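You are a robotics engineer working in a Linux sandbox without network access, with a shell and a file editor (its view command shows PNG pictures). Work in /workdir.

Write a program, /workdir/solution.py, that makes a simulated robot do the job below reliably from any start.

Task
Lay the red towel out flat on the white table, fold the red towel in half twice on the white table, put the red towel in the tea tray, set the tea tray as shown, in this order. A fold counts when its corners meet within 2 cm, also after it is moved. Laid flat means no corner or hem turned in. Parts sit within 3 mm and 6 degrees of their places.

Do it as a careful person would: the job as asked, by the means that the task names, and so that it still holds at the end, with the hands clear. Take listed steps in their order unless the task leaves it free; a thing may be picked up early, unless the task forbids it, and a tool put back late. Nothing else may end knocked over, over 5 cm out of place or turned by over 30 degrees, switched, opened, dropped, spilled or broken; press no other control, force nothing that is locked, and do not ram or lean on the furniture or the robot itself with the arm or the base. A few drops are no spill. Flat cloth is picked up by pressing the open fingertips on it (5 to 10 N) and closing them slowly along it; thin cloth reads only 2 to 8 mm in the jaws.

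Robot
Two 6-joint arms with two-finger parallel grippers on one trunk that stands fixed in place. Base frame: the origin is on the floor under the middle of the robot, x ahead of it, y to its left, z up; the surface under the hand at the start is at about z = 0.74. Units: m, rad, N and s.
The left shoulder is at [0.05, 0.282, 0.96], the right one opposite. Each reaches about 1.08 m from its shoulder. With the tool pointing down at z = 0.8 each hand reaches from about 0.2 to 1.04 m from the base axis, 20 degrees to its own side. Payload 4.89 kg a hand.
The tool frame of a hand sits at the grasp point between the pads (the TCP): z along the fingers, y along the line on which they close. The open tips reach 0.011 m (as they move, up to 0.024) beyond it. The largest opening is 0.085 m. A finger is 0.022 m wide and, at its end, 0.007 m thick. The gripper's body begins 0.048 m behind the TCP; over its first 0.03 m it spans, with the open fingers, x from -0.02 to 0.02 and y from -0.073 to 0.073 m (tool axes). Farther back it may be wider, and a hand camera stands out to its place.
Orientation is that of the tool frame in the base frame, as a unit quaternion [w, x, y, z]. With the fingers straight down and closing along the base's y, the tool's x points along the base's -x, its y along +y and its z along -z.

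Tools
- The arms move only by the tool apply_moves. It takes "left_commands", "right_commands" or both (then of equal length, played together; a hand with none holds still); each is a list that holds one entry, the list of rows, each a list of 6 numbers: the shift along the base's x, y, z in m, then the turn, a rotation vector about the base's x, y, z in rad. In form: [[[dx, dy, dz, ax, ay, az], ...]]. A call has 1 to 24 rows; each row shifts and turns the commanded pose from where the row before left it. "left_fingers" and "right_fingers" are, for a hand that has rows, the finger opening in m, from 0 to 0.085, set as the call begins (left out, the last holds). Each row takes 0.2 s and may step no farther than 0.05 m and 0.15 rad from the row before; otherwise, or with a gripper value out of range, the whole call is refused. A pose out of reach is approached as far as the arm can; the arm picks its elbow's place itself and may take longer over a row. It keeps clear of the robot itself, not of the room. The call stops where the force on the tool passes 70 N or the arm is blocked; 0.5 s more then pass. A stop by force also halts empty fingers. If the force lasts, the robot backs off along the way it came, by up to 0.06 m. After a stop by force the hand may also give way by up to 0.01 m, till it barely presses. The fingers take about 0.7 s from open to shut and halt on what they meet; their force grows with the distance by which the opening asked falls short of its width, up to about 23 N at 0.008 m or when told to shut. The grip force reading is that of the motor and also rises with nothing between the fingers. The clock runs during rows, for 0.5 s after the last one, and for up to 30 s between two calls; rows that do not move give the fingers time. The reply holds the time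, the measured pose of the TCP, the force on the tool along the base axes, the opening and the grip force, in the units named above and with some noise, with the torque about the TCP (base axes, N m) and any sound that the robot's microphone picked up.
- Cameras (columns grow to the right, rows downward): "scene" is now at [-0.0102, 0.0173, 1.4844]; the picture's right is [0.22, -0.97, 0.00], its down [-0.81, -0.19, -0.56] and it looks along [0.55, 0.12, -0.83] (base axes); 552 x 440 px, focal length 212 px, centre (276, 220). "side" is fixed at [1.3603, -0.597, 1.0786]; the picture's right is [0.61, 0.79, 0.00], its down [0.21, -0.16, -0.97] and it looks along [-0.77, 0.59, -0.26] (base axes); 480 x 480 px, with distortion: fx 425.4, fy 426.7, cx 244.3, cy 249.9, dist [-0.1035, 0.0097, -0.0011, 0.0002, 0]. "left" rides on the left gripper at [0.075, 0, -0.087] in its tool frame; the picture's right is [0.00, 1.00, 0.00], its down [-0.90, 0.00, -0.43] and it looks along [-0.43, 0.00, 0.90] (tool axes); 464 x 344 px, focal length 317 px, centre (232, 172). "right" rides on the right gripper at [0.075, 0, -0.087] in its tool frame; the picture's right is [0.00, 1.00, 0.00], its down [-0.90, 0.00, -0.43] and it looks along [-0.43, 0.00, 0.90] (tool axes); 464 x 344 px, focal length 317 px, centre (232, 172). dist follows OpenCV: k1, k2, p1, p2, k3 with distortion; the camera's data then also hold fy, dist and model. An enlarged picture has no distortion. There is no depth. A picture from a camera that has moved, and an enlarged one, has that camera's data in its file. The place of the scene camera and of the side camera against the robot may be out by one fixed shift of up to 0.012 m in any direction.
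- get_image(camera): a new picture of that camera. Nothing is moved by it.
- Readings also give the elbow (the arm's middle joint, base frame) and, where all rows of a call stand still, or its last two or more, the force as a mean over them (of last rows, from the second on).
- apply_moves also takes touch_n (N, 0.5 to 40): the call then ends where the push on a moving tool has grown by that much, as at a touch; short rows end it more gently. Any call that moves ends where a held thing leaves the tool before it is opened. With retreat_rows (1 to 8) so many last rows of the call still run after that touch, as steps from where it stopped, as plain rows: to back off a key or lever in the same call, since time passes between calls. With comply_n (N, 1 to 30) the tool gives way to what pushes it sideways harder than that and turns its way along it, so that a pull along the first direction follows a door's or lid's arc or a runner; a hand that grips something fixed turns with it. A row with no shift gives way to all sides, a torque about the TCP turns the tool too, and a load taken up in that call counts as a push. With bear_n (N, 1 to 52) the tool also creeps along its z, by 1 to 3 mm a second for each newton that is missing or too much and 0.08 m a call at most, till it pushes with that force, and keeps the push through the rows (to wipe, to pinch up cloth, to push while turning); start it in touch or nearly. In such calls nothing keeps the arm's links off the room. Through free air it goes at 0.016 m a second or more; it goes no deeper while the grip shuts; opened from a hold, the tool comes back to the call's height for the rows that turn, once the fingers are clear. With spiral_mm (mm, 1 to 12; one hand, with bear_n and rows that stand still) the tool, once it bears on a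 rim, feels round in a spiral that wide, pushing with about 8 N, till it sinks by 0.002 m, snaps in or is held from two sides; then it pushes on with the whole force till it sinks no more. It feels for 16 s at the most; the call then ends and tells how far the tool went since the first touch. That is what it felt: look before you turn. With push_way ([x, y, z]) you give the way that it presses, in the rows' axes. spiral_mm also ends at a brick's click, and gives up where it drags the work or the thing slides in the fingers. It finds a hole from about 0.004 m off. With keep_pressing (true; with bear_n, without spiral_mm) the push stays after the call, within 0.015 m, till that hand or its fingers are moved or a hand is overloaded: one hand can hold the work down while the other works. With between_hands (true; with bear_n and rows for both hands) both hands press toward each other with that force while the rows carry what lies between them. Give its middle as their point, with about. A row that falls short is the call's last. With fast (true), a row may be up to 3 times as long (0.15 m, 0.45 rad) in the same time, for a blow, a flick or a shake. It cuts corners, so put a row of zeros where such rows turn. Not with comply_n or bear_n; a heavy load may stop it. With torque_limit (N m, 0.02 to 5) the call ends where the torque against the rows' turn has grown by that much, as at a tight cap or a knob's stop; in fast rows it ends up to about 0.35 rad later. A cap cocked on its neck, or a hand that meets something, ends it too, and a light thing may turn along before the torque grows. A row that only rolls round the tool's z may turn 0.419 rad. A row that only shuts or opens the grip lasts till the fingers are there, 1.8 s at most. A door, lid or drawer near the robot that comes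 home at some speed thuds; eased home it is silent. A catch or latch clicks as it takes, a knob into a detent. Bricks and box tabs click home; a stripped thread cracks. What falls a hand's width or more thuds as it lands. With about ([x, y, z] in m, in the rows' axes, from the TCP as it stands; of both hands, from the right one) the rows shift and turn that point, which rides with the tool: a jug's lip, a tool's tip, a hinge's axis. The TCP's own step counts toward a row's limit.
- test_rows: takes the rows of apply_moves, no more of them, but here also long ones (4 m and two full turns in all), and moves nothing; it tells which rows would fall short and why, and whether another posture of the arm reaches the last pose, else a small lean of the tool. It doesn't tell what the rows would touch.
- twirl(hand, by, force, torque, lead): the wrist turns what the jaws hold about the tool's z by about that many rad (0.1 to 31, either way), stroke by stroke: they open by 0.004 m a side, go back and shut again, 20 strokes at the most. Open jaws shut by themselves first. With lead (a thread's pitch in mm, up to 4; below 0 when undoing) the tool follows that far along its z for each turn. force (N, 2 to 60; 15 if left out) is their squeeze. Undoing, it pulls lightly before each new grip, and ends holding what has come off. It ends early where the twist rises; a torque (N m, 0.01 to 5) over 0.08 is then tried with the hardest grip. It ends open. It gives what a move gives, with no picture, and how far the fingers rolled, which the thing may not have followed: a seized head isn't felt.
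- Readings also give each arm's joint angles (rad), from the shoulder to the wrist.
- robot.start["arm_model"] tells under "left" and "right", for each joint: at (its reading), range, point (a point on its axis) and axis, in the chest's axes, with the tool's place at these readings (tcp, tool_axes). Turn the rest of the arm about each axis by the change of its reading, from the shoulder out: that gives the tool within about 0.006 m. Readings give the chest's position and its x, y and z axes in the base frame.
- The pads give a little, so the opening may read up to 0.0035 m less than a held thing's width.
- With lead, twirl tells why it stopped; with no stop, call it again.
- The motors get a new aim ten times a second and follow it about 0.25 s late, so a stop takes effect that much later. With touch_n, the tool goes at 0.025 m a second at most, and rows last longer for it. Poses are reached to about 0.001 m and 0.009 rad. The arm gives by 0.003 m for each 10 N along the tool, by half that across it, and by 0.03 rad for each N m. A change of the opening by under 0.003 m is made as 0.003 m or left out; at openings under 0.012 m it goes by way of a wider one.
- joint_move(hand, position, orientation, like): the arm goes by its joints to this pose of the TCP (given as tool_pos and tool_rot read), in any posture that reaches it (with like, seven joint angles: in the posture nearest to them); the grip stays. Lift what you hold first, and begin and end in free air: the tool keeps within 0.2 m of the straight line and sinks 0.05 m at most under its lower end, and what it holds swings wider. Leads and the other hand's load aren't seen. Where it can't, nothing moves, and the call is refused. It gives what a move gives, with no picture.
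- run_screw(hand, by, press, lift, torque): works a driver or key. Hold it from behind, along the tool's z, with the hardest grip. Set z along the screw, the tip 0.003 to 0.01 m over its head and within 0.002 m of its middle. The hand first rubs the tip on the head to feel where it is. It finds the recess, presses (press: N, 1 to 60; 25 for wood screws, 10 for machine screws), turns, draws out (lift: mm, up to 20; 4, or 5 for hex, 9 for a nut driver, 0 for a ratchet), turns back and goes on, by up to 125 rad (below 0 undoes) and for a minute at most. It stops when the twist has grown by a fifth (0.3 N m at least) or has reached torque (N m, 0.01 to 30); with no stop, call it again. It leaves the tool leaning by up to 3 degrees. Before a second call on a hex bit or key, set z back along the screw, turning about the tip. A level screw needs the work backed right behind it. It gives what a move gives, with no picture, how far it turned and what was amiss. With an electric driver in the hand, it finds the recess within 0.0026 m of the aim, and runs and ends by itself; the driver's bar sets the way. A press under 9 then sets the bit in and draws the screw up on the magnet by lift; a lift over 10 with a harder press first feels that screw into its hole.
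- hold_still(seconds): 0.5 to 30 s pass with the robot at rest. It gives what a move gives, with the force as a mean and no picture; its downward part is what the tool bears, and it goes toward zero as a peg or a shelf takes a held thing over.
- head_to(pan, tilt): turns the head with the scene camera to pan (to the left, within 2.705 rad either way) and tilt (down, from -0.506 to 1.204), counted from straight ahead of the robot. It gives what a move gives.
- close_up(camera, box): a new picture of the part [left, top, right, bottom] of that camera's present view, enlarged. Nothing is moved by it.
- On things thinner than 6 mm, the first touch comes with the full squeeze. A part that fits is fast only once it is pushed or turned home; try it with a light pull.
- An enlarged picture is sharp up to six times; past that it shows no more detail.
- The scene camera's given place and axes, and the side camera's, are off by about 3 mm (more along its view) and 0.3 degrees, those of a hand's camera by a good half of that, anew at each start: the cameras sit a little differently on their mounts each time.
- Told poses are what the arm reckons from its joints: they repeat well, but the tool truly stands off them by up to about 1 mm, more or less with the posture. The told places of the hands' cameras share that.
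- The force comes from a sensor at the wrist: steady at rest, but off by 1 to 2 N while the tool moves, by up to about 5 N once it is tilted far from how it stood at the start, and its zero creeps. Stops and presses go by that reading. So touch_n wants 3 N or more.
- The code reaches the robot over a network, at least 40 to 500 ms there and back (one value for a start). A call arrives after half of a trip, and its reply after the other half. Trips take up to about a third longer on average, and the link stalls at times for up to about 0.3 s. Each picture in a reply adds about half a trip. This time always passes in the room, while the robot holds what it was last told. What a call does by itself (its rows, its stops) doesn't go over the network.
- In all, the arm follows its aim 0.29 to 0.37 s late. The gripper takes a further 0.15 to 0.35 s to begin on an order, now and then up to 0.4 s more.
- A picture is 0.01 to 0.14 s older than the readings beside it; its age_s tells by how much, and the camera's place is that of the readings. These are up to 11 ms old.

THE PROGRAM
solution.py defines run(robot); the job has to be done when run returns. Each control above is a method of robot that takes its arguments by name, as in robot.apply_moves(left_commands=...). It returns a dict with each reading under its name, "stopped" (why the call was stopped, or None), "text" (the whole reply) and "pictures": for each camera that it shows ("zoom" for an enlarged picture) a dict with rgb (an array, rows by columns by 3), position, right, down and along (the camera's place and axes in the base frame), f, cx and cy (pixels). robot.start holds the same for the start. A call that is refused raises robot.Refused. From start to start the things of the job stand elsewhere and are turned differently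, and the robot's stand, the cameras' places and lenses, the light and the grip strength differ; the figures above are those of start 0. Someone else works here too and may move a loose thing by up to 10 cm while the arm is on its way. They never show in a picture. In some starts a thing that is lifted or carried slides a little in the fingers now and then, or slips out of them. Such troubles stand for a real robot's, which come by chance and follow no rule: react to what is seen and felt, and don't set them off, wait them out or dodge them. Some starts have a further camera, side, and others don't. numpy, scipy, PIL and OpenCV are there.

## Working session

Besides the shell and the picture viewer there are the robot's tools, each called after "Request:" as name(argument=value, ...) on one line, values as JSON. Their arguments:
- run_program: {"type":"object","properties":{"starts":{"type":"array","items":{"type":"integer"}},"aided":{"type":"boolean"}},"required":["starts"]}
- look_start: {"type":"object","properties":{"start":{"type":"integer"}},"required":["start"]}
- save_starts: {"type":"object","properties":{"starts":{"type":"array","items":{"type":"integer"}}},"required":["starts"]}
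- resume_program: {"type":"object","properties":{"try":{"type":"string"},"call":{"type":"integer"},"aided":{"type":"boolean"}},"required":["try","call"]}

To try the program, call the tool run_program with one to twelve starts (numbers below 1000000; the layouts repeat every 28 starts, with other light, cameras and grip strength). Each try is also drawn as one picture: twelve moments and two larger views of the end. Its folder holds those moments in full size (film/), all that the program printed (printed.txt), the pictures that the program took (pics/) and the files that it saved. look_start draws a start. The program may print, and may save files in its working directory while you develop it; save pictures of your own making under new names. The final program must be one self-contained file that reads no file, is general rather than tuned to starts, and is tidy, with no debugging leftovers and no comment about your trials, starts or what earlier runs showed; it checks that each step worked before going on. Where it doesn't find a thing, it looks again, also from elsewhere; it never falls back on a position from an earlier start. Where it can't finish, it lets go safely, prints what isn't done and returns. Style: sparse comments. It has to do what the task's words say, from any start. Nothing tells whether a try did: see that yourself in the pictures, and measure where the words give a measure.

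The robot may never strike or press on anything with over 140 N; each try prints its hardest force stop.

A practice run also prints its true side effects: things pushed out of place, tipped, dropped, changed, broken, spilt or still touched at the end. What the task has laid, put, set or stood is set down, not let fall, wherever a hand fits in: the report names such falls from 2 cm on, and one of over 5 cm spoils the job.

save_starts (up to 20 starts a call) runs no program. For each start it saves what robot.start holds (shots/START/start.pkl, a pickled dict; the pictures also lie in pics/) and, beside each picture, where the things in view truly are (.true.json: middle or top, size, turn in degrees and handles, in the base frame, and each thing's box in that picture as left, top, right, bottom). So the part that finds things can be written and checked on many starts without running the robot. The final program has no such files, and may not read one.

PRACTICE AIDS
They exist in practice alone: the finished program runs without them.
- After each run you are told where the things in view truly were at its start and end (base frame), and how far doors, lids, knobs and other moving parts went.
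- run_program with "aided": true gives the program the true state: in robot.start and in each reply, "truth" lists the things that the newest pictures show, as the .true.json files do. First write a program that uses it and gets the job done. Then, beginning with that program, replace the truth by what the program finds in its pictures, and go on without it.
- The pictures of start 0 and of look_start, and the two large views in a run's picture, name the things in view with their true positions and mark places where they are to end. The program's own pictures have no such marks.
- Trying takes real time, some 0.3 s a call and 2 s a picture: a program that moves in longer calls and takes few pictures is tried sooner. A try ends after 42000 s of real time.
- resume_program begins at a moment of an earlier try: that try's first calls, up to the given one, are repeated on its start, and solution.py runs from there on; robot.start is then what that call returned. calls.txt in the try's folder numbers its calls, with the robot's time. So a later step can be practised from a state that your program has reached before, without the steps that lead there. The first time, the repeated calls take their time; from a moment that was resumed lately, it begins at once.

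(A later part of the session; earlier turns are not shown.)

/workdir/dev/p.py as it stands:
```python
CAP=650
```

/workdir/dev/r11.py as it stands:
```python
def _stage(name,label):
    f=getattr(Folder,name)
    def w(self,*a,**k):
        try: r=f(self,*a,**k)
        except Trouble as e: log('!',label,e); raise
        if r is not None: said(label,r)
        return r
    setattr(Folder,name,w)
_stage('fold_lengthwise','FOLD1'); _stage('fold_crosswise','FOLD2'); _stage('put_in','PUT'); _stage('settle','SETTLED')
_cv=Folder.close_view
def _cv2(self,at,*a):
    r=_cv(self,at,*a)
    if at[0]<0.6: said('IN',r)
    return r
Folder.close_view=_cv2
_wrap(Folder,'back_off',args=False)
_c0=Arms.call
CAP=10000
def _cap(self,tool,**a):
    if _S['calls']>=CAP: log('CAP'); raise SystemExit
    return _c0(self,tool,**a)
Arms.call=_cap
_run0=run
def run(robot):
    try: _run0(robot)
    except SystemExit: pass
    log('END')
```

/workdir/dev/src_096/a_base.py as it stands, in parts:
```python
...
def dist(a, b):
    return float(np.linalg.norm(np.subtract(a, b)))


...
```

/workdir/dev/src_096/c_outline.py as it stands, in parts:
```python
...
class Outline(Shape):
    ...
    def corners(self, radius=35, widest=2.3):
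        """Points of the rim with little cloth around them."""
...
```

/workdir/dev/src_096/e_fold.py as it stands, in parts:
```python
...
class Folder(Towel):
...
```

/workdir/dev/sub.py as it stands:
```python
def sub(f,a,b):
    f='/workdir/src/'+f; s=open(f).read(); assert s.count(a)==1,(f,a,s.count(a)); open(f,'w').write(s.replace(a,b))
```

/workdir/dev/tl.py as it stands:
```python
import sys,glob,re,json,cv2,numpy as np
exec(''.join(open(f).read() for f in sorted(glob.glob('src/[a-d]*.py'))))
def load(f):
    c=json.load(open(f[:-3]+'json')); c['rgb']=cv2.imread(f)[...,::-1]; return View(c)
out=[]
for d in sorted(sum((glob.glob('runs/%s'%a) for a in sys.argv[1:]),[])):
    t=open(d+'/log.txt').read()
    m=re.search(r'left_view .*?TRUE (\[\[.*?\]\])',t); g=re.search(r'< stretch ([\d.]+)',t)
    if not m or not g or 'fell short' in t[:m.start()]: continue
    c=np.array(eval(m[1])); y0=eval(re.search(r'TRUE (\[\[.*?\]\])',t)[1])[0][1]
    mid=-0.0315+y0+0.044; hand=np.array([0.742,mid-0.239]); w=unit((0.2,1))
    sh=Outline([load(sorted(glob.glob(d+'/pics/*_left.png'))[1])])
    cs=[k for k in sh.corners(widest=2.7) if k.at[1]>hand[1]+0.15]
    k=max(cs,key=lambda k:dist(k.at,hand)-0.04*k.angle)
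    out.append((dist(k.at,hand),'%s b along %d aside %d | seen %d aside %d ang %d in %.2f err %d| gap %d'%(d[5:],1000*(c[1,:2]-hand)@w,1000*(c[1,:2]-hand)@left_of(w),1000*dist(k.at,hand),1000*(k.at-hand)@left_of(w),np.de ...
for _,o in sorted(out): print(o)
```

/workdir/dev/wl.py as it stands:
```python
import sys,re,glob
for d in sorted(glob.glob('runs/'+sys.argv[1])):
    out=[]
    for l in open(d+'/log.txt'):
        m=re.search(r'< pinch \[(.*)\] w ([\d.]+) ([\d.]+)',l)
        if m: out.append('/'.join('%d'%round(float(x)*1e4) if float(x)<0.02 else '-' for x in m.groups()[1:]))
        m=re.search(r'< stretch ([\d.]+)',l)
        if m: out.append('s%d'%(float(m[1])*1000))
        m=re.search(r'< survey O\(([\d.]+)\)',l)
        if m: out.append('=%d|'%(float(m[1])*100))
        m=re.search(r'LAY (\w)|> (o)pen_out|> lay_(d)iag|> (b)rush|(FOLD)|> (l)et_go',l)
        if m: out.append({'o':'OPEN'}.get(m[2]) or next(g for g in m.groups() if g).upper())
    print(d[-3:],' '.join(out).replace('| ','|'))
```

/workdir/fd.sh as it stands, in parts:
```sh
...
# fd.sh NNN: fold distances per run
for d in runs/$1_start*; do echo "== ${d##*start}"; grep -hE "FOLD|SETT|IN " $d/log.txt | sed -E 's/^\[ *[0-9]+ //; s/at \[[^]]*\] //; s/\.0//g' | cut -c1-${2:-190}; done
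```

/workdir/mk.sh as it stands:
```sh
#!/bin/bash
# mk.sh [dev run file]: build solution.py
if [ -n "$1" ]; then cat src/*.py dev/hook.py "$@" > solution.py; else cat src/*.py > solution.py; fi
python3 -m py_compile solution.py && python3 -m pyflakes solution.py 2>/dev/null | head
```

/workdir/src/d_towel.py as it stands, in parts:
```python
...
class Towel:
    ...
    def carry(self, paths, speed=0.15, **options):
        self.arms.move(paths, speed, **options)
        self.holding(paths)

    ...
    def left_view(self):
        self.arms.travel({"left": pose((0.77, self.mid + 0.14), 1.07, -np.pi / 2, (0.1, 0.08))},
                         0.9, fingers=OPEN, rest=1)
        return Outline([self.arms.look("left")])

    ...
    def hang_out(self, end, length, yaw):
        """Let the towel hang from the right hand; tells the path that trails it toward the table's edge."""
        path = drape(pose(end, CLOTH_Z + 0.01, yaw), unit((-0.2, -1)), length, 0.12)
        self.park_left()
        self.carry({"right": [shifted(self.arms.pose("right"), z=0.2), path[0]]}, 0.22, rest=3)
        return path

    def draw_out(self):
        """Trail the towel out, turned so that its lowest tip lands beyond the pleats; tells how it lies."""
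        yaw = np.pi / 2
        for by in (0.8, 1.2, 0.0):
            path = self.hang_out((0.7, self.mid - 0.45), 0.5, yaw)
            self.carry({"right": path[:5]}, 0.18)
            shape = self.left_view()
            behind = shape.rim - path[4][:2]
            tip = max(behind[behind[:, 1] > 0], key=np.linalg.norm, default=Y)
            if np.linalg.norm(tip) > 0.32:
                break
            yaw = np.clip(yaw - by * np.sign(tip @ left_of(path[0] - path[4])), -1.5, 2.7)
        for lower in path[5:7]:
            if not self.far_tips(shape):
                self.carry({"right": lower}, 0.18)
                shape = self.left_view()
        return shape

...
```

```bash
cd /workdir && cp -r src dev/src_101 && python3 - <<'E'
exec(open('dev/sub.py').read())
sub('d_towel.py','''        """Trail the towel out, turned so that its lowest tip lands beyond the pleats; tells how it lies."""
        yaw = np.pi / 2
        for by in (0.8, 1.2, 0.0):
            path = self.hang_out((0.7, self.mid - 0.45), 0.5, yaw)
            self.carry({"right": path[:5]}, 0.18)
            shape = self.left_view()
            behind = shape.rim - path[4][:2]
            tip = max(behind[behind[:, 1] > 0], key=np.linalg.norm, default=Y)
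            if np.linalg.norm(tip) > 0.32:
                break
''','''        """Trail the towel out, turned so that its lowest tip lands bare beyond the pleats; tells how it lies."""
        yaw = np.pi / 2
        for by in (0.8, 1.2, 0.6, 0.0):
            path = self.hang_out((0.7, self.mid - 0.45), 0.5, yaw)
            self.carry({"right": path[:5]}, 0.18)
            shape, held = self.left_view(), path[4][:2]
            tip = max(shape.rim[shape.rim[:, 1] > held[1]] - held, key=np.linalg.norm, default=Y)
            if np.linalg.norm(tip) > 0.32 and any(dist(c.at, held + tip) < 0.03 for c in shape.corners(widest=1.8)):
                break
''')
E
cat > dev/x.py <<'E'
def _ts(self,*a): raise SystemExit
Folder.fold_lengthwise=_ts
CAP=160
E
./mk.sh dev/r11.py dev/x.py
```

```text
(no output)
```

Request:
run_program(starts=[221,216,224,199,217,212,220,201,211,207,200,213], aided=true)

```text
start 221: the program ran to its end; ended at 287 s after 123 calls; force stops 0; side effects: none; picture: runs/102_start221/film.png
truly, at the start (base frame, m): red towel middle [0.93, -0.049, 0.768], its own corners [[0.955, -0.044, 0.741], [1.036, -0.049, 0.741], [0.87, -0.022, 0.755], [0.772, -0.105, 0.743]], 17% lying open; white table top [0.87, 0.085, 0.74], turned 0.0 degrees; tea tray top [0.395, -0.138, 0.744], turned 0.0 degrees; glass holder middle [0.276, 0.1, 0.755], turned -98.0 degrees; gold-rimmed tea glass middle [0.275, 0.182, 0.78], turned 151.0 degrees; glass holder middle [0.375, 0.094, 0.755], turned 5.0 degrees; gold-rimmed tea glass middle [0.369, 0.188, 0.78], turned -82.0 degrees; glass holder middle [0.492, 0.096, 0.755], turned -11.0 degrees; gold-rimmed tea glass middle [0.456, 0.189, 0.78], turned 13.0 degrees; sugar shaker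 middle [0.539, 0.18, 0.772], turned -68.0 degrees; tea tray leaflet middle [0.468, 0.341, 0.873], turned 0.0 degrees; tea tray middle [0.395, -0.095, 0.752], turned 0.0 degrees; upholstery button middle [0.52, 0.5, 0.806], turned 90.0 degrees; button press lever middle [0.375, 0.582, 1.125], turned to -0.0 degrees (shut 0.0, open 80.0); button press ram middle [0.36, 0.55, 0.896], slid to 0.0 (shut 0.0, open 0.042); upholstery button middle [0.52, 0.545, 0.806], turned 90.0 degrees
truly, at the end (base frame, m): red towel middle [0.835, -0.036, 0.741], its own corners [[0.994, 0.191, 0.741], [0.678, 0.195, 0.741], [0.678, -0.263, 0.741], [0.994, -0.263, 0.744]], 100% lying open; white table top [0.87, 0.085, 0.74], turned 0.0 degrees; tea tray top [0.395, -0.138, 0.744], turned 0.0 degrees; glass holder middle [0.276, 0.1, 0.755], turned -98.0 degrees; gold-rimmed tea glass middle [0.275, 0.182, 0.78], turned 151.0 degrees; glass holder middle [0.375, 0.094, 0.755], turned 5.0 degrees; gold-rimmed tea glass middle [0.369, 0.188, 0.78], turned -82.0 degrees; glass holder middle [0.492, 0.096, 0.755], turned -11.0 degrees; gold-rimmed tea glass middle [0.456, 0.189, 0.78], turned 13.0 degrees; sugar shaker middle [0.539, 0.18, 0.772], turned -68.0 degrees
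truly, parts that move: button press lever turns from 0 (shut) to 80 (open) degrees: -0 at the start, -0 to -0 on the way, -0 at the end; button press ram slides from 0 (shut) to 42 (open) mm: 0 at the start, 0 to 0 on the way, 0 at the end

start 216: the program ran to its end; ended at 161 s after 65 calls; force stops 0; side effects: none; picture: runs/102_start216/film.png
truly, at the start (base frame, m): red towel middle [0.93, -0.049, 0.768], its own corners [[0.955, -0.044, 0.741], [1.036, -0.049, 0.741], [0.87, -0.022, 0.755], [0.772, -0.105, 0.743]], 17% lying open; white table top [0.87, 0.085, 0.74], turned 0.0 degrees; tea tray top [0.395, -0.138, 0.744], turned 0.0 degrees; glass holder middle [0.277, 0.106, 0.755], turned 5.0 degrees; gold-rimmed tea glass middle [0.259, 0.198, 0.78], turned -126.0 degrees; glass holder middle [0.37, 0.105, 0.755], turned 93.0 degrees; gold-rimmed tea glass middle [0.344, 0.179, 0.78], turned -11.0 degrees; glass holder middle [0.437, 0.116, 0.755], turned -3.0 degrees; gold-rimmed tea glass middle [0.479, 0.203, 0.78], turned 4.0 degrees; sugar shaker middle [0.534, 0.133, 0.772], turned 1.0 degrees; tea tray leaflet middle [0.44, 0.344, 0.873], turned 0.0 degrees; upholstery button middle [0.52, 0.5, 0.806], turned 90.0 degrees; fixings tray middle [0.66, 0.57, 0.82], turned 90.0 degrees; hex nut middle [0.685, 0.58, 0.809], turned 92.0 degrees; hex nut middle [0.641, 0.582, 0.809], turned 91.0 degrees; upholstery button middle [0.52, 0.545, 0.806], turned 90.0 degrees
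truly, at the end (base frame, m): red towel middle [0.835, -0.036, 0.741], its own corners [[0.989, 0.188, 0.741], [0.678, 0.195, 0.741], [0.677, -0.263, 0.741], [0.992, -0.259, 0.749]], 100% lying open; white table top [0.87, 0.085, 0.74], turned 0.0 degrees; tea tray top [0.395, -0.138, 0.744], turned 0.0 degrees; glass holder middle [0.277, 0.106, 0.755], turned 5.0 degrees; gold-rimmed tea glass middle [0.259, 0.198, 0.78], turned -126.0 degrees; glass holder middle [0.37, 0.105, 0.755], turned 93.0 degrees; gold-rimmed tea glass middle [0.344, 0.179, 0.78], turned -11.0 degrees; glass holder middle [0.437, 0.116, 0.755], turned -3.0 degrees; gold-rimmed tea glass middle [0.479, 0.203, 0.78], turned 4.0 degrees; sugar shaker middle [0.534, 0.133, 0.772], turned 1.0 degrees
truly, parts that move: button press lever turns from 0 (shut) to 80 (open) degrees: -0 at the start, -0 to -0 on the way, -0 at the end

start 224: the program ran to its end; ended at 226 s after 80 calls; force stops 0; side effects: none; picture: runs/102_start224/film.png
truly, at the start (base frame, m): red towel middle [0.93, -0.049, 0.768], its own corners [[0.955, -0.044, 0.741], [1.036, -0.049, 0.741], [0.87, -0.022, 0.755], [0.772, -0.105, 0.743]], 17% lying open; white table top [0.87, 0.085, 0.74], turned 0.0 degrees; tea tray top [0.395, -0.138, 0.744], turned 0.0 degrees; glass holder middle [0.287, 0.107, 0.755], turned 26.0 degrees; gold-rimmed tea glass middle [0.281, 0.184, 0.78], turned -85.0 degrees; glass holder middle [0.367, 0.111, 0.755], turned -7.0 degrees; gold-rimmed tea glass middle [0.378, 0.196, 0.78], turned -30.0 degrees; glass holder middle [0.515, 0.098, 0.755], turned 3.0 degrees; gold-rimmed tea glass middle [0.469, 0.184, 0.78], turned 67.0 degrees; sugar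 shaker middle [0.591, 0.19, 0.772], turned -4.0 degrees; tea tray leaflet middle [0.44, 0.344, 0.873], turned 0.0 degrees; fixings tray middle [0.66, 0.57, 0.82], turned 90.0 degrees; hex nut middle [0.641, 0.582, 0.809], turned 91.0 degrees; upholstery button middle [0.52, 0.545, 0.806], turned 90.0 degrees; upholstery button middle [0.52, 0.59, 0.806], turned 90.0 degrees; upholstery button middle [0.52, 0.635, 0.806], turned 90.0 degrees
truly, at the end (base frame, m): red towel middle [0.834, -0.031, 0.741], its own corners [[0.991, 0.195, 0.741], [0.677, 0.199, 0.741], [0.678, -0.26, 0.741], [0.991, -0.255, 0.746]], 99% lying open; white table top [0.87, 0.085, 0.74], turned 0.0 degrees; tea tray top [0.395, -0.138, 0.744], turned 0.0 degrees; glass holder middle [0.287, 0.107, 0.755], turned 26.0 degrees; gold-rimmed tea glass middle [0.281, 0.184, 0.78], turned -85.0 degrees; glass holder middle [0.367, 0.111, 0.755], turned -7.0 degrees; gold-rimmed tea glass middle [0.378, 0.196, 0.78], turned -30.0 degrees; glass holder middle [0.515, 0.098, 0.755], turned 3.0 degrees; gold-rimmed tea glass middle [0.469, 0.184, 0.78], turned 67.0 degrees; sugar shaker middle [0.591, 0.19, 0.772], turned -4.0 degrees
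truly, parts that move: button press lever turns from 0 (shut) to 80 (open) degrees: -0 at the start, -0 to -0 on the way, -0 at the end

start 199: the program ran to its end; ended at 175 s after 75 calls; force stops 0; side effects: none; picture: runs/102_start199/film.png
truly, at the start (base frame, m): red towel middle [0.93, -0.049, 0.768], its own corners [[0.955, -0.044, 0.741], [1.036, -0.049, 0.741], [0.87, -0.022, 0.755], [0.772, -0.105, 0.743]], 17% lying open; white table top [0.87, 0.085, 0.74], turned 0.0 degrees; tea tray top [0.395, -0.138, 0.744], turned 0.0 degrees; glass holder middle [0.258, 0.108, 0.755], turned 6.0 degrees; gold-rimmed tea glass middle [0.267, 0.186, 0.78], turned 19.0 degrees; glass holder middle [0.345, 0.126, 0.755], turned -89.0 degrees; gold-rimmed tea glass middle [0.366, 0.192, 0.78], turned 1.0 degrees; glass holder middle [0.462, 0.113, 0.755], turned -5.0 degrees; gold-rimmed tea glass middle [0.496, 0.181, 0.78], turned -5.0 degrees; sugar shaker middle [0.633, 0.188, 0.772], turned 1.0 degrees; tea tray leaflet middle [0.435, 0.338, 0.873], turned -1.0 degrees; upholstery button middle [0.52, 0.5, 0.806], turned 90.0 degrees; tea tray middle [0.395, -0.095, 0.752], turned 0.0 degrees; upholstery button middle [0.52, 0.545, 0.806], turned 90.0 degrees; fixings tray middle [0.66, 0.57, 0.82], turned 90.0 degrees; hex nut middle [0.641, 0.582, 0.809], turned 91.0 degrees
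truly, at the end (base frame, m): red towel middle [0.834, -0.033, 0.741], its own corners [[0.989, 0.191, 0.741], [0.678, 0.195, 0.741], [0.678, -0.26, 0.741], [0.989, -0.253, 0.755]], 99% lying open; white table top [0.87, 0.085, 0.74], turned 0.0 degrees; tea tray top [0.395, -0.138, 0.744], turned 0.0 degrees; glass holder middle [0.258, 0.108, 0.755], turned 6.0 degrees; gold-rimmed tea glass middle [0.267, 0.186, 0.78], turned 19.0 degrees; glass holder middle [0.345, 0.126, 0.755], turned -89.0 degrees; gold-rimmed tea glass middle [0.366, 0.192, 0.78], turned 1.0 degrees; glass holder middle [0.462, 0.113, 0.755], turned -5.0 degrees; gold-rimmed tea glass middle [0.496, 0.181, 0.78], turned -5.0 degrees; sugar shaker middle [0.633, 0.188, 0.772], turned 1.0 degrees
truly, parts that move: button press lever turns from 0 (shut) to 80 (open) degrees: -0 at the start, -0 to -0 on the way, -0 at the end; button press ram slides from 0 (shut) to 42 (open) mm: 0 at the start, 0 to 0 on the way, 0 at the end

start 217: the program ran to its end; ended at 323 s after 138 calls; force stops 0; side effects: none; picture: runs/102_start217/film.png
truly, at the start (base frame, m): red towel middle [0.93, -0.049, 0.768], its own corners [[0.955, -0.044, 0.741], [1.036, -0.049, 0.741], [0.87, -0.022, 0.755], [0.772, -0.105, 0.743]], 17% lying open; white table top [0.87, 0.085, 0.74], turned 0.0 degrees; tea tray top [0.395, -0.138, 0.744], turned 0.0 degrees; glass holder middle [0.256, 0.102, 0.755], turned 150.0 degrees; gold-rimmed tea glass middle [0.294, 0.191, 0.78], turned -2.0 degrees; glass holder middle [0.354, 0.097, 0.755], turned -174.0 degrees; gold-rimmed tea glass middle [0.366, 0.175, 0.78], turned 15.0 degrees; glass holder middle [0.433, 0.098, 0.755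], turned 5.0 degrees; gold-rimmed tea glass middle [0.451, 0.185, 0.78], turned 31.0 degrees; sugar shaker middle [0.54, 0.175, 0.772], turned 125.0 degrees; tea tray leaflet middle [0.45, 0.332, 0.873], turned 0.0 degrees; upholstery button middle [0.52, 0.5, 0.806], turned 90.0 degrees; button press lever middle [0.375, 0.582, 1.125], turned to -0.0 degrees (shut 0.0, open 80.0); button press ram middle [0.36, 0.55, 0.896], slid to 0.0 (shut 0.0, open 0.042); upholstery button middle [0.52, 0.545, 0.806], turned 90.0 degrees; upholstery button middle [0.52, 0.59, 0.806], turned 90.0 degrees
truly, at the end (base frame, m): red towel middle [0.836, -0.032, 0.741], its own corners [[0.99, 0.195, 0.744], [0.678, 0.198, 0.741], [0.679, -0.26, 0.741], [0.994, -0.258, 0.744]], 100% lying open; white table top [0.87, 0.085, 0.74], turned 0.0 degrees; tea tray top [0.395, -0.138, 0.744], turned 0.0 degrees; glass holder middle [0.256, 0.102, 0.755], turned 150.0 degrees; gold-rimmed tea glass middle [0.294, 0.191, 0.78], turned -2.0 degrees; glass holder middle [0.354, 0.097, 0.755], turned -174.0 degrees; gold-rimmed tea glass middle [0.366, 0.175, 0.78], turned 15.0 degrees; glass holder middle [0.433, 0.098, 0.755], turned 5.0 degrees; gold-rimmed tea glass middle [0.451, 0.185, 0.78], turned 31.0 degrees; sugar shaker middle [0.54, 0.175, 0.772], turned 125.0 degrees
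truly, parts that move: button press lever turns from 0 (shut) to 80 (open) degrees: -0 at the start, -0 to -0 on the way, -0 at the end; button press ram slides from 0 (shut) to 42 (open) mm: 0 at the start, 0 to 0 on the way, 0 at the end

start 212: the program ran to its end; ended at 154 s after 65 calls; force stops 0; side effects: none; picture: runs/102_start212/film.png
truly, at the start (base frame, m): red towel middle [0.93, -0.049, 0.768], its own corners [[0.955, -0.044, 0.741], [1.036, -0.049, 0.741], [0.87, -0.022, 0.755], [0.772, -0.105, 0.743]], 17% lying open; white table top [0.87, 0.085, 0.74], turned 0.0 degrees; tea tray top [0.395, -0.138, 0.744], turned 0.0 degrees; glass holder middle [0.347, 0.111, 0.755], turned -88.0 degrees; gold-rimmed tea glass middle [0.256, 0.119, 0.78], turned 77.0 degrees; glass holder middle [0.444, 0.107, 0.755], turned 107.0 degrees; gold-rimmed tea glass middle [0.365, 0.206, 0.78], turned -4.0 degrees; glass holder middle [0.552, 0.2, 0.755], turned 160.0 degrees; gold-rimmed tea glass middle [0.446, 0.199, 0.78], turned -6.0 degrees; sugar shaker middle [0.528, 0.112, 0.772], turned -17.0 degrees; tea tray leaflet middle [0.44, 0.344, 0.873], turned 0.0 degrees; tea tray middle [0.395, -0.095, 0.752], turned 0.0 degrees; button press ram middle [0.36, 0.55, 0.896], slid to 0.0 (shut 0.0, open 0.042); fixings tray middle [0.66, 0.57, 0.82], turned 90.0 degrees; upholstery button middle [0.52, 0.59, 0.806], turned 90.0 degrees; button press lever middle [0.375, 0.582, 1.125], turned to -0.0 degrees (shut 0.0, open 80.0)
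truly, at the end (base frame, m): red towel middle [0.835, -0.035, 0.741], its own corners [[0.989, 0.189, 0.741], [0.677, 0.194, 0.741], [0.68, -0.264, 0.741], [0.993, -0.257, 0.751]], 100% lying open; white table top [0.87, 0.085, 0.74], turned 0.0 degrees; tea tray top [0.395, -0.138, 0.744], turned 0.0 degrees; glass holder middle [0.347, 0.111, 0.755], turned -88.0 degrees; gold-rimmed tea glass middle [0.256, 0.119, 0.78], turned 77.0 degrees; glass holder middle [0.444, 0.107, 0.755], turned 107.0 degrees; gold-rimmed tea glass middle [0.365, 0.206, 0.78], turned -4.0 degrees; glass holder middle [0.552, 0.2, 0.755], turned 160.0 degrees; gold-rimmed tea glass middle [0.446, 0.199, 0.78], turned -6.0 degrees; sugar shaker middle [0.528, 0.112, 0.772], turned -17.0 degrees
truly, parts that move: button press ram slides from 0 (shut) to 42 (open) mm: 0 at the start, 0 to 0 on the way, 0 at the end; button press lever turns from 0 (shut) to 80 (open) degrees: -0 at the start, -0 to -0 on the way, -0 at the end

start 220: the program ran to its end; ended at 152 s after 66 calls; force stops 0; side effects: none; picture: runs/102_start220/film.png
truly, at the start (base frame, m): red towel middle [0.93, -0.099, 0.768], its own corners [[0.955, -0.094, 0.741], [1.036, -0.099, 0.741], [0.87, -0.072, 0.755], [0.772, -0.155, 0.743]], 17% lying open; white table top [0.87, 0.035, 0.74], turned 0.0 degrees; tea tray top [0.395, -0.188, 0.744], turned 0.0 degrees; glass holder middle [0.246, 0.048, 0.755], turned 168.0 degrees; gold-rimmed tea glass middle [0.258, 0.149, 0.78], turned -8.0 degrees; glass holder middle [0.326, 0.051, 0.755], turned -159.0 degrees; gold-rimmed tea glass middle [0.361, 0.149, 0.78], turned -14.0 degrees; glass holder middle [0.435, 0.058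, 0.755], turned 34.0 degrees; gold-rimmed tea glass middle [0.445, 0.144, 0.78], turned -1.0 degrees; sugar shaker middle [0.528, 0.13, 0.772], turned 70.0 degrees; hex nut middle [0.686, 0.458, 0.809], turned 93.0 degrees; hex nut middle [0.642, 0.46, 0.809], turned 89.0 degrees; hex nut middle [0.686, 0.495, 0.809], turned 92.0 degrees; hex nut middle [0.64, 0.493, 0.809], turned 90.0 degrees; fixings tray middle [0.66, 0.52, 0.82], turned 90.0 degrees; hex nut middle [0.685, 0.53, 0.809], turned 92.0 degrees
truly, at the end (base frame, m): red towel middle [0.834, -0.084, 0.741], its own corners [[0.991, 0.142, 0.743], [0.677, 0.146, 0.741], [0.676, -0.312, 0.741], [0.988, -0.304, 0.755]], 100% lying open; white table top [0.87, 0.035, 0.74], turned 0.0 degrees; tea tray top [0.395, -0.188, 0.744], turned 0.0 degrees; glass holder middle [0.246, 0.048, 0.755], turned 168.0 degrees; gold-rimmed tea glass middle [0.258, 0.149, 0.78], turned -8.0 degrees; glass holder middle [0.326, 0.051, 0.755], turned -159.0 degrees; gold-rimmed tea glass middle [0.361, 0.149, 0.78], turned -14.0 degrees; glass holder middle [0.435, 0.058, 0.755], turned 34.0 degrees; gold-rimmed tea glass middle [0.445, 0.144, 0.78], turned -1.0 degrees; sugar shaker middle [0.528, 0.13, 0.772], turned 70.0 degrees
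truly, parts that move: button press lever turns from 0 (shut) to 80 (open) degrees: -0 at the start, -0 to -0 on the way, -0 at the end

start 201: the program ran to its end; ended at 179 s after 75 calls; force stops 0; side effects: none; picture: runs/102_start201/film.png
truly, at the start (base frame, m): red towel middle [0.93, -0.049, 0.768], its own corners [[0.955, -0.044, 0.741], [1.036, -0.049, 0.741], [0.87, -0.022, 0.755], [0.772, -0.105, 0.743]], 17% lying open; white table top [0.87, 0.085, 0.74], turned 0.0 degrees; tea tray top [0.395, -0.138, 0.744], turned 0.0 degrees; glass holder middle [0.269, 0.093, 0.755], turned 5.0 degrees; gold-rimmed tea glass middle [0.27, 0.175, 0.78], turned 3.0 degrees; glass holder middle [0.34, 0.094, 0.755], turned -6.0 degrees; gold-rimmed tea glass middle [0.337, 0.177, 0.78], turned 0.0 degrees; glass holder middle [0.439, 0.102, 0.755], turned 10.0 degrees; gold-rimmed tea glass middle [0.432, 0.18, 0.78], turned -2.0 degrees; sugar shaker middle [0.519, 0.156, 0.772], turned -8.0 degrees; tea tray leaflet middle [0.432, 0.341, 0.873], turned -1.0 degrees; upholstery button middle [0.52, 0.5, 0.806], turned 90.0 degrees; tea tray middle [0.395, -0.095, 0.752], turned 0.0 degrees; upholstery button middle [0.52, 0.545, 0.806], turned 90.0 degrees; button press ram middle [0.36, 0.55, 0.896], slid to 0.0 (shut 0.0, open 0.042); hex nut middle [0.64, 0.544, 0.809], turned 90.0 degrees
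truly, at the end (base frame, m): red towel middle [0.828, -0.022, 0.741], its own corners [[0.97, 0.213, 0.744], [0.658, 0.188, 0.741], [0.682, -0.256, 0.741], [0.991, -0.233, 0.755]], 99% lying open; white table top [0.87, 0.085, 0.74], turned 0.0 degrees; tea tray top [0.395, -0.138, 0.744], turned 0.0 degrees; glass holder middle [0.269, 0.093, 0.755], turned 5.0 degrees; gold-rimmed tea glass middle [0.27, 0.175, 0.78], turned 3.0 degrees; glass holder middle [0.34, 0.094, 0.755], turned -6.0 degrees; gold-rimmed tea glass middle [0.337, 0.177, 0.78], turned 0.0 degrees; glass holder middle [0.439, 0.102, 0.755], turned 10.0 degrees; gold-rimmed tea glass middle [0.432, 0.18, 0.78], turned -2.0 degrees; sugar shaker middle [0.519, 0.156, 0.772], turned -8.0 degrees
truly, parts that move: button press ram slides from 0 (shut) to 42 (open) mm: 0 at the start, 0 to 0 on the way, 0 at the end; button press lever turns from 0 (shut) to 80 (open) degrees: -0 at the start, -0 to -0 on the way, -0 at the end

start 211: the program ran to its end; ended at 200 s after 75 calls; force stops 0; side effects: none; picture: runs/102_start211/film.png
truly, at the start (base frame, m): red towel middle [0.93, -0.049, 0.768], its own corners [[0.955, -0.044, 0.741], [1.036, -0.049, 0.741], [0.87, -0.022, 0.755], [0.772, -0.105, 0.743]], 17% lying open; white table top [0.87, 0.085, 0.74], turned 0.0 degrees; tea tray top [0.395, -0.138, 0.744], turned 0.0 degrees; glass holder middle [0.244, 0.095, 0.755], turned 1.0 degrees; gold-rimmed tea glass middle [0.28, 0.195, 0.78], turned -160.0 degrees; glass holder middle [0.362, 0.095, 0.755], turned -7.0 degrees; gold-rimmed tea glass middle [0.37, 0.183, 0.78], turned -26.0 degrees; glass holder middle [0.439, 0.097, 0.755], turned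 -12.0 degrees; gold-rimmed tea glass middle [0.492, 0.19, 0.78], turned 51.0 degrees; sugar shaker middle [0.514, 0.102, 0.772], turned -5.0 degrees; tea tray middle [0.395, -0.095, 0.752], turned 0.0 degrees; tea tray leaflet middle [0.44, 0.344, 0.873], turned 0.0 degrees; hex nut middle [0.64, 0.543, 0.809], turned 90.0 degrees; fixings tray middle [0.66, 0.57, 0.82], turned 90.0 degrees; upholstery button middle [0.52, 0.5, 0.806], turned 90.0 degrees; hex nut middle [0.641, 0.582, 0.809], turned 91.0 degrees
truly, at the end (base frame, m): red towel middle [0.835, -0.031, 0.741], its own corners [[0.99, 0.194, 0.741], [0.676, 0.199, 0.741], [0.679, -0.26, 0.741], [0.991, -0.255, 0.754]], 99% lying open; white table top [0.87, 0.085, 0.74], turned 0.0 degrees; tea tray top [0.395, -0.138, 0.744], turned 0.0 degrees; glass holder middle [0.244, 0.095, 0.755], turned 1.0 degrees; gold-rimmed tea glass middle [0.28, 0.195, 0.78], turned -160.0 degrees; glass holder middle [0.362, 0.095, 0.755], turned -7.0 degrees; gold-rimmed tea glass middle [0.37, 0.183, 0.78], turned -26.0 degrees; glass holder middle [0.439, 0.097, 0.755], turned -12.0 degrees; gold-rimmed tea glass middle [0.492, 0.19, 0.78], turned 51.0 degrees; sugar shaker middle [0.514, 0.102, 0.772], turned -5.0 degrees

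start 207: the program ran to its end; ended at 147 s after 65 calls; force stops 0; side effects: none; picture: runs/102_start207/film.png
truly, at the start (base frame, m): red towel middle [0.93, -0.049, 0.768], its own corners [[0.955, -0.044, 0.741], [1.036, -0.049, 0.741], [0.87, -0.022, 0.755], [0.772, -0.105, 0.743]], 17% lying open; white table top [0.87, 0.085, 0.74], turned 0.0 degrees; tea tray top [0.395, -0.138, 0.744], turned 0.0 degrees; glass holder middle [0.287, 0.117, 0.755], turned 0.0 degrees; gold-rimmed tea glass middle [0.27, 0.189, 0.78], turned -77.0 degrees; glass holder middle [0.364, 0.109, 0.755], turned 3.0 degrees; gold-rimmed tea glass middle [0.353, 0.197, 0.78], turned -13.0 degrees; glass holder middle [0.5, 0.114, 0.755], turned 93.0 degrees; gold-rimmed tea glass middle [0.553, 0.189, 0.78], turned 125.0 degrees; sugar shaker middle [0.461, 0.191, 0.772], turned -102.0 degrees; tea tray leaflet middle [0.44, 0.344, 0.873], turned 0.0 degrees; tea tray middle [0.395, -0.095, 0.752], turned 0.0 degrees; upholstery button middle [0.52, 0.5, 0.806], turned 90.0 degrees; upholstery button middle [0.52, 0.545, 0.806], turned 90.0 degrees; button press lever middle [0.375, 0.582, 1.125], turned to -0.0 degrees (shut 0.0, open 80.0); fixings tray middle [0.66, 0.57, 0.82], turned 90.0 degrees
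truly, at the end (base frame, m): red towel middle [0.834, -0.034, 0.741], its own corners [[0.989, 0.191, 0.741], [0.678, 0.195, 0.741], [0.677, -0.263, 0.741], [0.99, -0.259, 0.741]], 100% lying open; white table top [0.87, 0.085, 0.74], turned 0.0 degrees; tea tray top [0.395, -0.138, 0.744], turned 0.0 degrees; glass holder middle [0.287, 0.117, 0.755], turned 0.0 degrees; gold-rimmed tea glass middle [0.27, 0.189, 0.78], turned -77.0 degrees; glass holder middle [0.364, 0.109, 0.755], turned 3.0 degrees; gold-rimmed tea glass middle [0.353, 0.197, 0.78], turned -13.0 degrees; glass holder middle [0.5, 0.114, 0.755], turned 93.0 degrees; gold-rimmed tea glass middle [0.553, 0.189, 0.78], turned 125.0 degrees; sugar shaker middle [0.461, 0.191, 0.772], turned -102.0 degrees
truly, parts that move: button press lever turns from 0 (shut) to 80 (open) degrees: -0 at the start, -0 to -0 on the way, -0 at the end; button press ram slides from 0 (shut) to 42 (open) mm: 0 at the start, 0 to 0 on the way, 0 at the end

start 200: the program ran to its end; ended at 162 s after 65 calls; force stops 0; side effects: none; picture: runs/102_start200/film.png
truly, at the start (base frame, m): red towel middle [0.93, -0.049, 0.768], its own corners [[0.955, -0.044, 0.741], [1.036, -0.049, 0.741], [0.87, -0.022, 0.755], [0.772, -0.105, 0.743]], 17% lying open; white table top [0.87, 0.085, 0.74], turned 0.0 degrees; tea tray top [0.395, -0.138, 0.744], turned 0.0 degrees; glass holder middle [0.259, 0.127, 0.755], turned 7.0 degrees; gold-rimmed tea glass middle [0.287, 0.202, 0.78], turned -10.0 degrees; glass holder middle [0.34, 0.102, 0.755], turned -13.0 degrees; gold-rimmed tea glass middle [0.358, 0.189, 0.78], turned 3.0 degrees; glass holder middle [0.424, 0.106, 0.755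], turned -176.0 degrees; gold-rimmed tea glass middle [0.435, 0.178, 0.78], turned -6.0 degrees; sugar shaker middle [0.518, 0.16, 0.772], turned -59.0 degrees; tea tray leaflet middle [0.44, 0.344, 0.873], turned 0.0 degrees; upholstery button middle [0.52, 0.5, 0.806], turned 90.0 degrees; fixings tray middle [0.66, 0.57, 0.82], turned 90.0 degrees; button press lever middle [0.375, 0.582, 1.125], turned to -0.0 degrees (shut 0.0, open 80.0); upholstery button middle [0.52, 0.59, 0.806], turned 90.0 degrees; button press ram middle [0.36, 0.55, 0.896], slid to 0.0 (shut 0.0, open 0.042)
truly, at the end (base frame, m): red towel middle [0.834, -0.036, 0.741], its own corners [[0.989, 0.188, 0.741], [0.677, 0.194, 0.741], [0.677, -0.263, 0.741], [0.984, -0.256, 0.746]], 99% lying open; white table top [0.87, 0.085, 0.74], turned 0.0 degrees; tea tray top [0.395, -0.138, 0.744], turned 0.0 degrees; glass holder middle [0.259, 0.127, 0.755], turned 7.0 degrees; gold-rimmed tea glass middle [0.287, 0.202, 0.78], turned -10.0 degrees; glass holder middle [0.34, 0.102, 0.755], turned -13.0 degrees; gold-rimmed tea glass middle [0.358, 0.189, 0.78], turned 3.0 degrees; glass holder middle [0.424, 0.106, 0.755], turned -176.0 degrees; gold-rimmed tea glass middle [0.435, 0.178, 0.78], turned -6.0 degrees; sugar shaker middle [0.518, 0.16, 0.772], turned -59.0 degrees
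truly, parts that move: button press lever turns from 0 (shut) to 80 (open) degrees: -0 at the start, -0 to -0 on the way, -0 at the end; button press ram slides from 0 (shut) to 42 (open) mm: 0 at the start, 0 to 0 on the way, 0 at the end

start 213: the program ran to its end; ended at 166 s after 66 calls; force stops 0; side effects: none; picture: runs/102_start213/film.png
truly, at the start (base frame, m): red towel middle [0.93, -0.099, 0.768], its own corners [[0.955, -0.094, 0.741], [1.036, -0.099, 0.741], [0.87, -0.072, 0.755], [0.772, -0.155, 0.743]], 17% lying open; white table top [0.87, 0.035, 0.74], turned 0.0 degrees; tea tray top [0.395, -0.188, 0.744], turned 0.0 degrees; glass holder middle [0.256, 0.053, 0.755], turned -4.0 degrees; gold-rimmed tea glass middle [0.28, 0.132, 0.78], turned -14.0 degrees; glass holder middle [0.343, 0.052, 0.755], turned -3.0 degrees; gold-rimmed tea glass middle [0.395, 0.134, 0.78], turned -36.0 degrees; glass holder middle [0.503, 0.129, 0.755], turned -72.0 degrees; gold-rimmed tea glass middle [0.591, 0.137, 0.78], turned 113.0 degrees; sugar shaker middle [0.468, 0.046, 0.772], turned -7.0 degrees; tea tray leaflet middle [0.436, 0.303, 0.873], turned -1.0 degrees; button press ram middle [0.36, 0.5, 0.896], slid to 0.0 (shut 0.0, open 0.042); tea tray middle [0.395, -0.145, 0.752], turned 0.0 degrees; upholstery button middle [0.52, 0.45, 0.806], turned 90.0 degrees; button press lever middle [0.375, 0.532, 1.125], turned to -0.0 degrees (shut 0.0, open 80.0); upholstery button middle [0.52, 0.495, 0.806], turned 90.0 degrees
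truly, at the end (base frame, m): red towel middle [0.837, -0.082, 0.741], its own corners [[0.992, 0.146, 0.741], [0.678, 0.146, 0.741], [0.684, -0.309, 0.741], [0.99, -0.298, 0.758]], 100% lying open; white table top [0.87, 0.035, 0.74], turned 0.0 degrees; tea tray top [0.395, -0.188, 0.744], turned 0.0 degrees; glass holder middle [0.256, 0.053, 0.755], turned -4.0 degrees; gold-rimmed tea glass middle [0.28, 0.132, 0.78], turned -14.0 degrees; glass holder middle [0.343, 0.052, 0.755], turned -3.0 degrees; gold-rimmed tea glass middle [0.395, 0.134, 0.78], turned -36.0 degrees; glass holder middle [0.503, 0.129, 0.755], turned -72.0 degrees; gold-rimmed tea glass middle [0.591, 0.137, 0.78], turned 113.0 degrees; sugar shaker middle [0.468, 0.046, 0.772], turned -7.0 degrees
truly, parts that move: button press ram slides from 0 (shut) to 42 (open) mm: 0 at the start, 0 to 0 on the way, 0 at the end; button press lever turns from 0 (shut) to 80 (open) degrees: -0 at the start, -0 to -0 on the way, -0 at the end
```

```bash
cd /workdir; python3 dev/wl.py '102*'; python3 dev/tl.py '102*'; for s in 221 217; do echo == $s; grep -E "ST |LAY|brush|lay_diag|left_view|open_out" runs/102_start$s/log.txt | sed -E 's/^\[ *[0-9]+ //' | cut -c1-150; done; for d in runs/102*; do grep -c left_view $d/log.txt; done | xargs
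```

```text
199 =19|=19|OPEN -/28 32/28 D s441 F 24/28 s417 =97|B =98|N 24/24 s411 =107|
200 =19|=19|OPEN -/29 25/29 D s452 F 29/29 s423 =96|N 25/29 s423 =102|
201 =19|=19|OPEN -/22 107/22 D s423 F 30/22 s413 =95|B =95|N 22/22 s414 =104|
207 =20|=20|OPEN -/25 105/28 D s451 F 25/28 s411 =99|N 25/28 s413 =108|
211 =19|=19|OPEN -/25 28/25 D s451 F 25/25 s421 =94|N 25/25 s416 =105|B =105|
212 =20|=20|OPEN -/23 40/23 D s437 F 23/23 s412 =98|N 23/26 s413 =107|
213 =20|=20|OPEN -/24 29/24 D s452 F 29/24 s412 =96|N 24/29 s424 =106|
216 =19|=19|OPEN -/29 29/29 D s438 F 29/23 s414 =102|N 29/32 s416 =106|
217 =19|=19|OPEN -/27 27/27 D s451 F 23/27 s424 =96|O 23/27 s422 =94|B =94|N 19/23 s423 =98|O 23/23 s423 =91|N 23/27 s415 =108|
220 =19|=19|OPEN -/23 40/23 D s452 F 23/23 s399 =98|N 23/23 s410 =106|
221 =19|=19|OPEN -/24 31/24 D s452 F 24/24 s411 =98|O 29/24 s417 =90|N 24/24 s413 =99|O 113/24 s411 =91|N 24/24 s414 =106|
224 =19|=19|OPEN -/29 23/29 D s452 F 23/29 s414 =96|N 23/29 s422 =105|
102_start199 b along 304 aside 34 | seen 316 aside 99 ang 92 in 0.50 err 65| gap 441
102_start217 b along 299 aside 34 | seen 319 aside 108 ang 90 in 0.43 err 74| gap 451
102_start201 b along 316 aside -66 | seen 322 aside -65 ang 91 in -0.48 err 1| gap 423
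102_start224 b along 314 aside 98 | seen 332 aside 99 ang 94 in 0.96 err 3| gap 452
102_start220 b along 343 aside -49 | seen 344 aside -50 ang 87 in 0.35 err 2| gap 452
102_start200 b along 340 aside -56 | seen 346 aside -58 ang 92 in 0.04 err 2| gap 452
102_start207 b along 343 aside 74 | seen 348 aside 73 ang 91 in 0.76 err 3| gap 451
102_start221 b along 352 aside 44 | seen 353 aside 43 ang 94 in 0.55 err 2| gap 452
102_start212 b along 353 aside 47 | seen 355 aside 48 ang 92 in 0.53 err 2| gap 437
102_start216 b along 357 aside 49 | seen 359 aside 48 ang 93 in 0.58 err 2| gap 438
102_start213 b along 359 aside 43 | seen 363 aside 44 ang 91 in 0.55 err 1| gap 452
102_start211 b along 371 aside 1 | seen 369 aside 2 ang 92 in 0.51 err 2| gap 451
== 221
c4 t4] > open_out O(0.199)
c14 t34] < left_view O(0.339)  TRUE [[0.774, -0.096, 0.741], [0.768, 0.084, 0.745], [0.703, -0.31, 0.758], [0.768, -0.297, 0.989]] sides [180, 399, 24
c20 t48] > lay_diagonal -1 -0.7854
c24 t63] < lay_diagonal [[0.73, 0.151], True]  
c26 t66] < left_view O(0.530)  TRUE [[0.946, 0.05, 0.743], [0.724, 0.189, 0.745], [0.909, -0.186, 0.741], [0.729, -0.323, 0.734]] sides [261, 418, 226
c26 t66] LAY far
c43 t107] ST [291, 447, 311, 450] [8, 5, 5, 4] in [2, 0, 0, 0] z [1, 1, 1, 5] d [300, 439, 305, 456] b
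c43 t107] LAY over
c61 t150] ST [270, 452, 262, 455] [3, 1, 2, 1] in [1, 4, 0, 0] z [1, 3, 3, 1] d [230, 451, 218, 452] G
c61 t150] LAY near
c83 t199] ST [321, 457, 298, 445] [5, 2, 11, 7] in [1, 0, 0, 0] z [2, 1, 1, 1] d [316, 457, 288, 453] G
c83 t199] LAY over
c101 t239] ST [285, 448, 257, 458] [3, 4, 2, 3] in [1, 1, 0, 0] z [1, 3, 5, 1] d [253, 452, 218, 458] G
c101 t239] LAY near
c123 t287] ST [317, 453, 314, 457] [1, 2, 1, 2] in [2, 1, 0, 0] z [1, 4, 1, 1] d [316, 454, 316, 458] FLAT
== 217
c4 t4] > open_out O(0.199)
c14 t33] < left_view O(0.307)  TRUE [[0.847, -0.031, 0.741], [0.767, 0.03, 0.742], [0.732, -0.315, 0.754], [0.77, -0.289, 0.989]] sides [100, 346, 239
c19 t49] < left_view O(0.481)  TRUE [[0.772, -0.08, 0.741], [0.75, 0.083, 0.743], [0.702, -0.3, 0.753], [0.747, -0.304, 0.989]] sides [164, 386, 240, 
c25 t64] > lay_diagonal -1 -0.7854
c29 t79] < lay_diagonal [[0.73, 0.155], True]  
c31 t81] < left_view O(0.495)  TRUE [[0.911, 0.064, 0.741], [0.755, 0.195, 0.744], [0.915, -0.18, 0.742], [0.737, -0.32, 0.738]] sides [203, 407, 226,
c31 t81] LAY far
c48 t120] ST [270, 453, 294, 450] [5, 1, 4, 10] in [1, 0, 0, 0] z [1, 1, 1, 1] d [274, 422, 307, 451] b
c48 t120] LAY over
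c66 t162] ST [281, 454, 273, 458] [8, 1, 1, 3] in [2, 3, 0, 0] z [1, 4, 5, 4] d [252, 454, 240, 446] b
c66 t162] > brush O(0.940) 0
c76 t182] ST [281, 454, 273, 457] [4, 1, 1, 2] in [2, 3, 0, 0] z [1, 4, 5, 4] d [253, 454, 240, 449] G
c76 t182] LAY near
c98 t231] ST [324, 458, 286, 458] [5, 1, 1, 11] in [1, 0, 1, 0] z [1, 2, 2, 1] d [316, 455, 286, 456] b
c98 t231] LAY over
c116 t274] ST [272, 455, 260, 458] [3, 1, 8, 2] in [1, 4, 7, 0] z [1, 3, 3, 5] d [234, 446, 204, 457] G
c116 t274] LAY near
c138 t323] ST [317, 456, 313, 457] [1, 2, 2, 2] in [1, 1, 1, 0] z [1, 4, 4, 1] d [315, 453, 312, 458] FLAT
2 2 2 2 2 2 2 2 3 2 2 5
```

```bash
cd /workdir && ./mk.sh dev/r11.py dev/p.py; ls runs | grep -E "start(9|37|65|93|121|149|177|205)$"; ls shots | xargs
```

```text
059_start9
095_start37
0 1 10 11 12 13 14 15 16 17 18 19 2 20 21 22 23 24 25 26 27 28 29 3 30 31 32 33 34 35 4 5 56 57 58 59 6 7 8 9
```

Request:
look_start(start=37)

```text
time: 0.0
left_tool_pos: [0.5353, 0.1672, 1.0494]
left_tool_rot: [0.0, 0.0, 1.0, 0.0]
left_contact_force: [0.0, 0.0, 0.0]
left_moment: [0.0, 0.0, 0.0]
left_grip_width: 0.0852
left_grasp_force: 0.2
left_joint angles: [0.237, 0.094, 0.0, 1.712, 1.806, 1.571, 0.237]
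left_elbow: [0.0969, 0.4042, 1.3829]
right_tool_pos: [0.6812, -0.3866, 1.0837]
right_tool_rot: [-0.001, 0.001, 1.0, 0.0]
right_contact_force: [0.0, 0.0, 0.0]
right_moment: [0.0, 0.0, 0.0]
right_grip_width: 0.0852
right_grasp_force: 0.0
right_joint angles: [-0.164, 0.281, 0.0, 1.398, 1.677, 1.571, -0.162]
right_elbow: [0.178, -0.4319, 1.368]
chest position: [-0.0002, -0.0001, 0.9598]
chest axes: [[1.0, 0.0, 0.0], [0.0, 1.0, 0.0], [0.0, 0.0, 1.0]]
head pan, tilt: [0.052, 0.949]
pictures: runs/103_start37/pics/000_scene.png, runs/103_start37/pics/000_right.png, runs/103_start37/pics/000_left.png, runs/103_start37/pics/000_side.png
```

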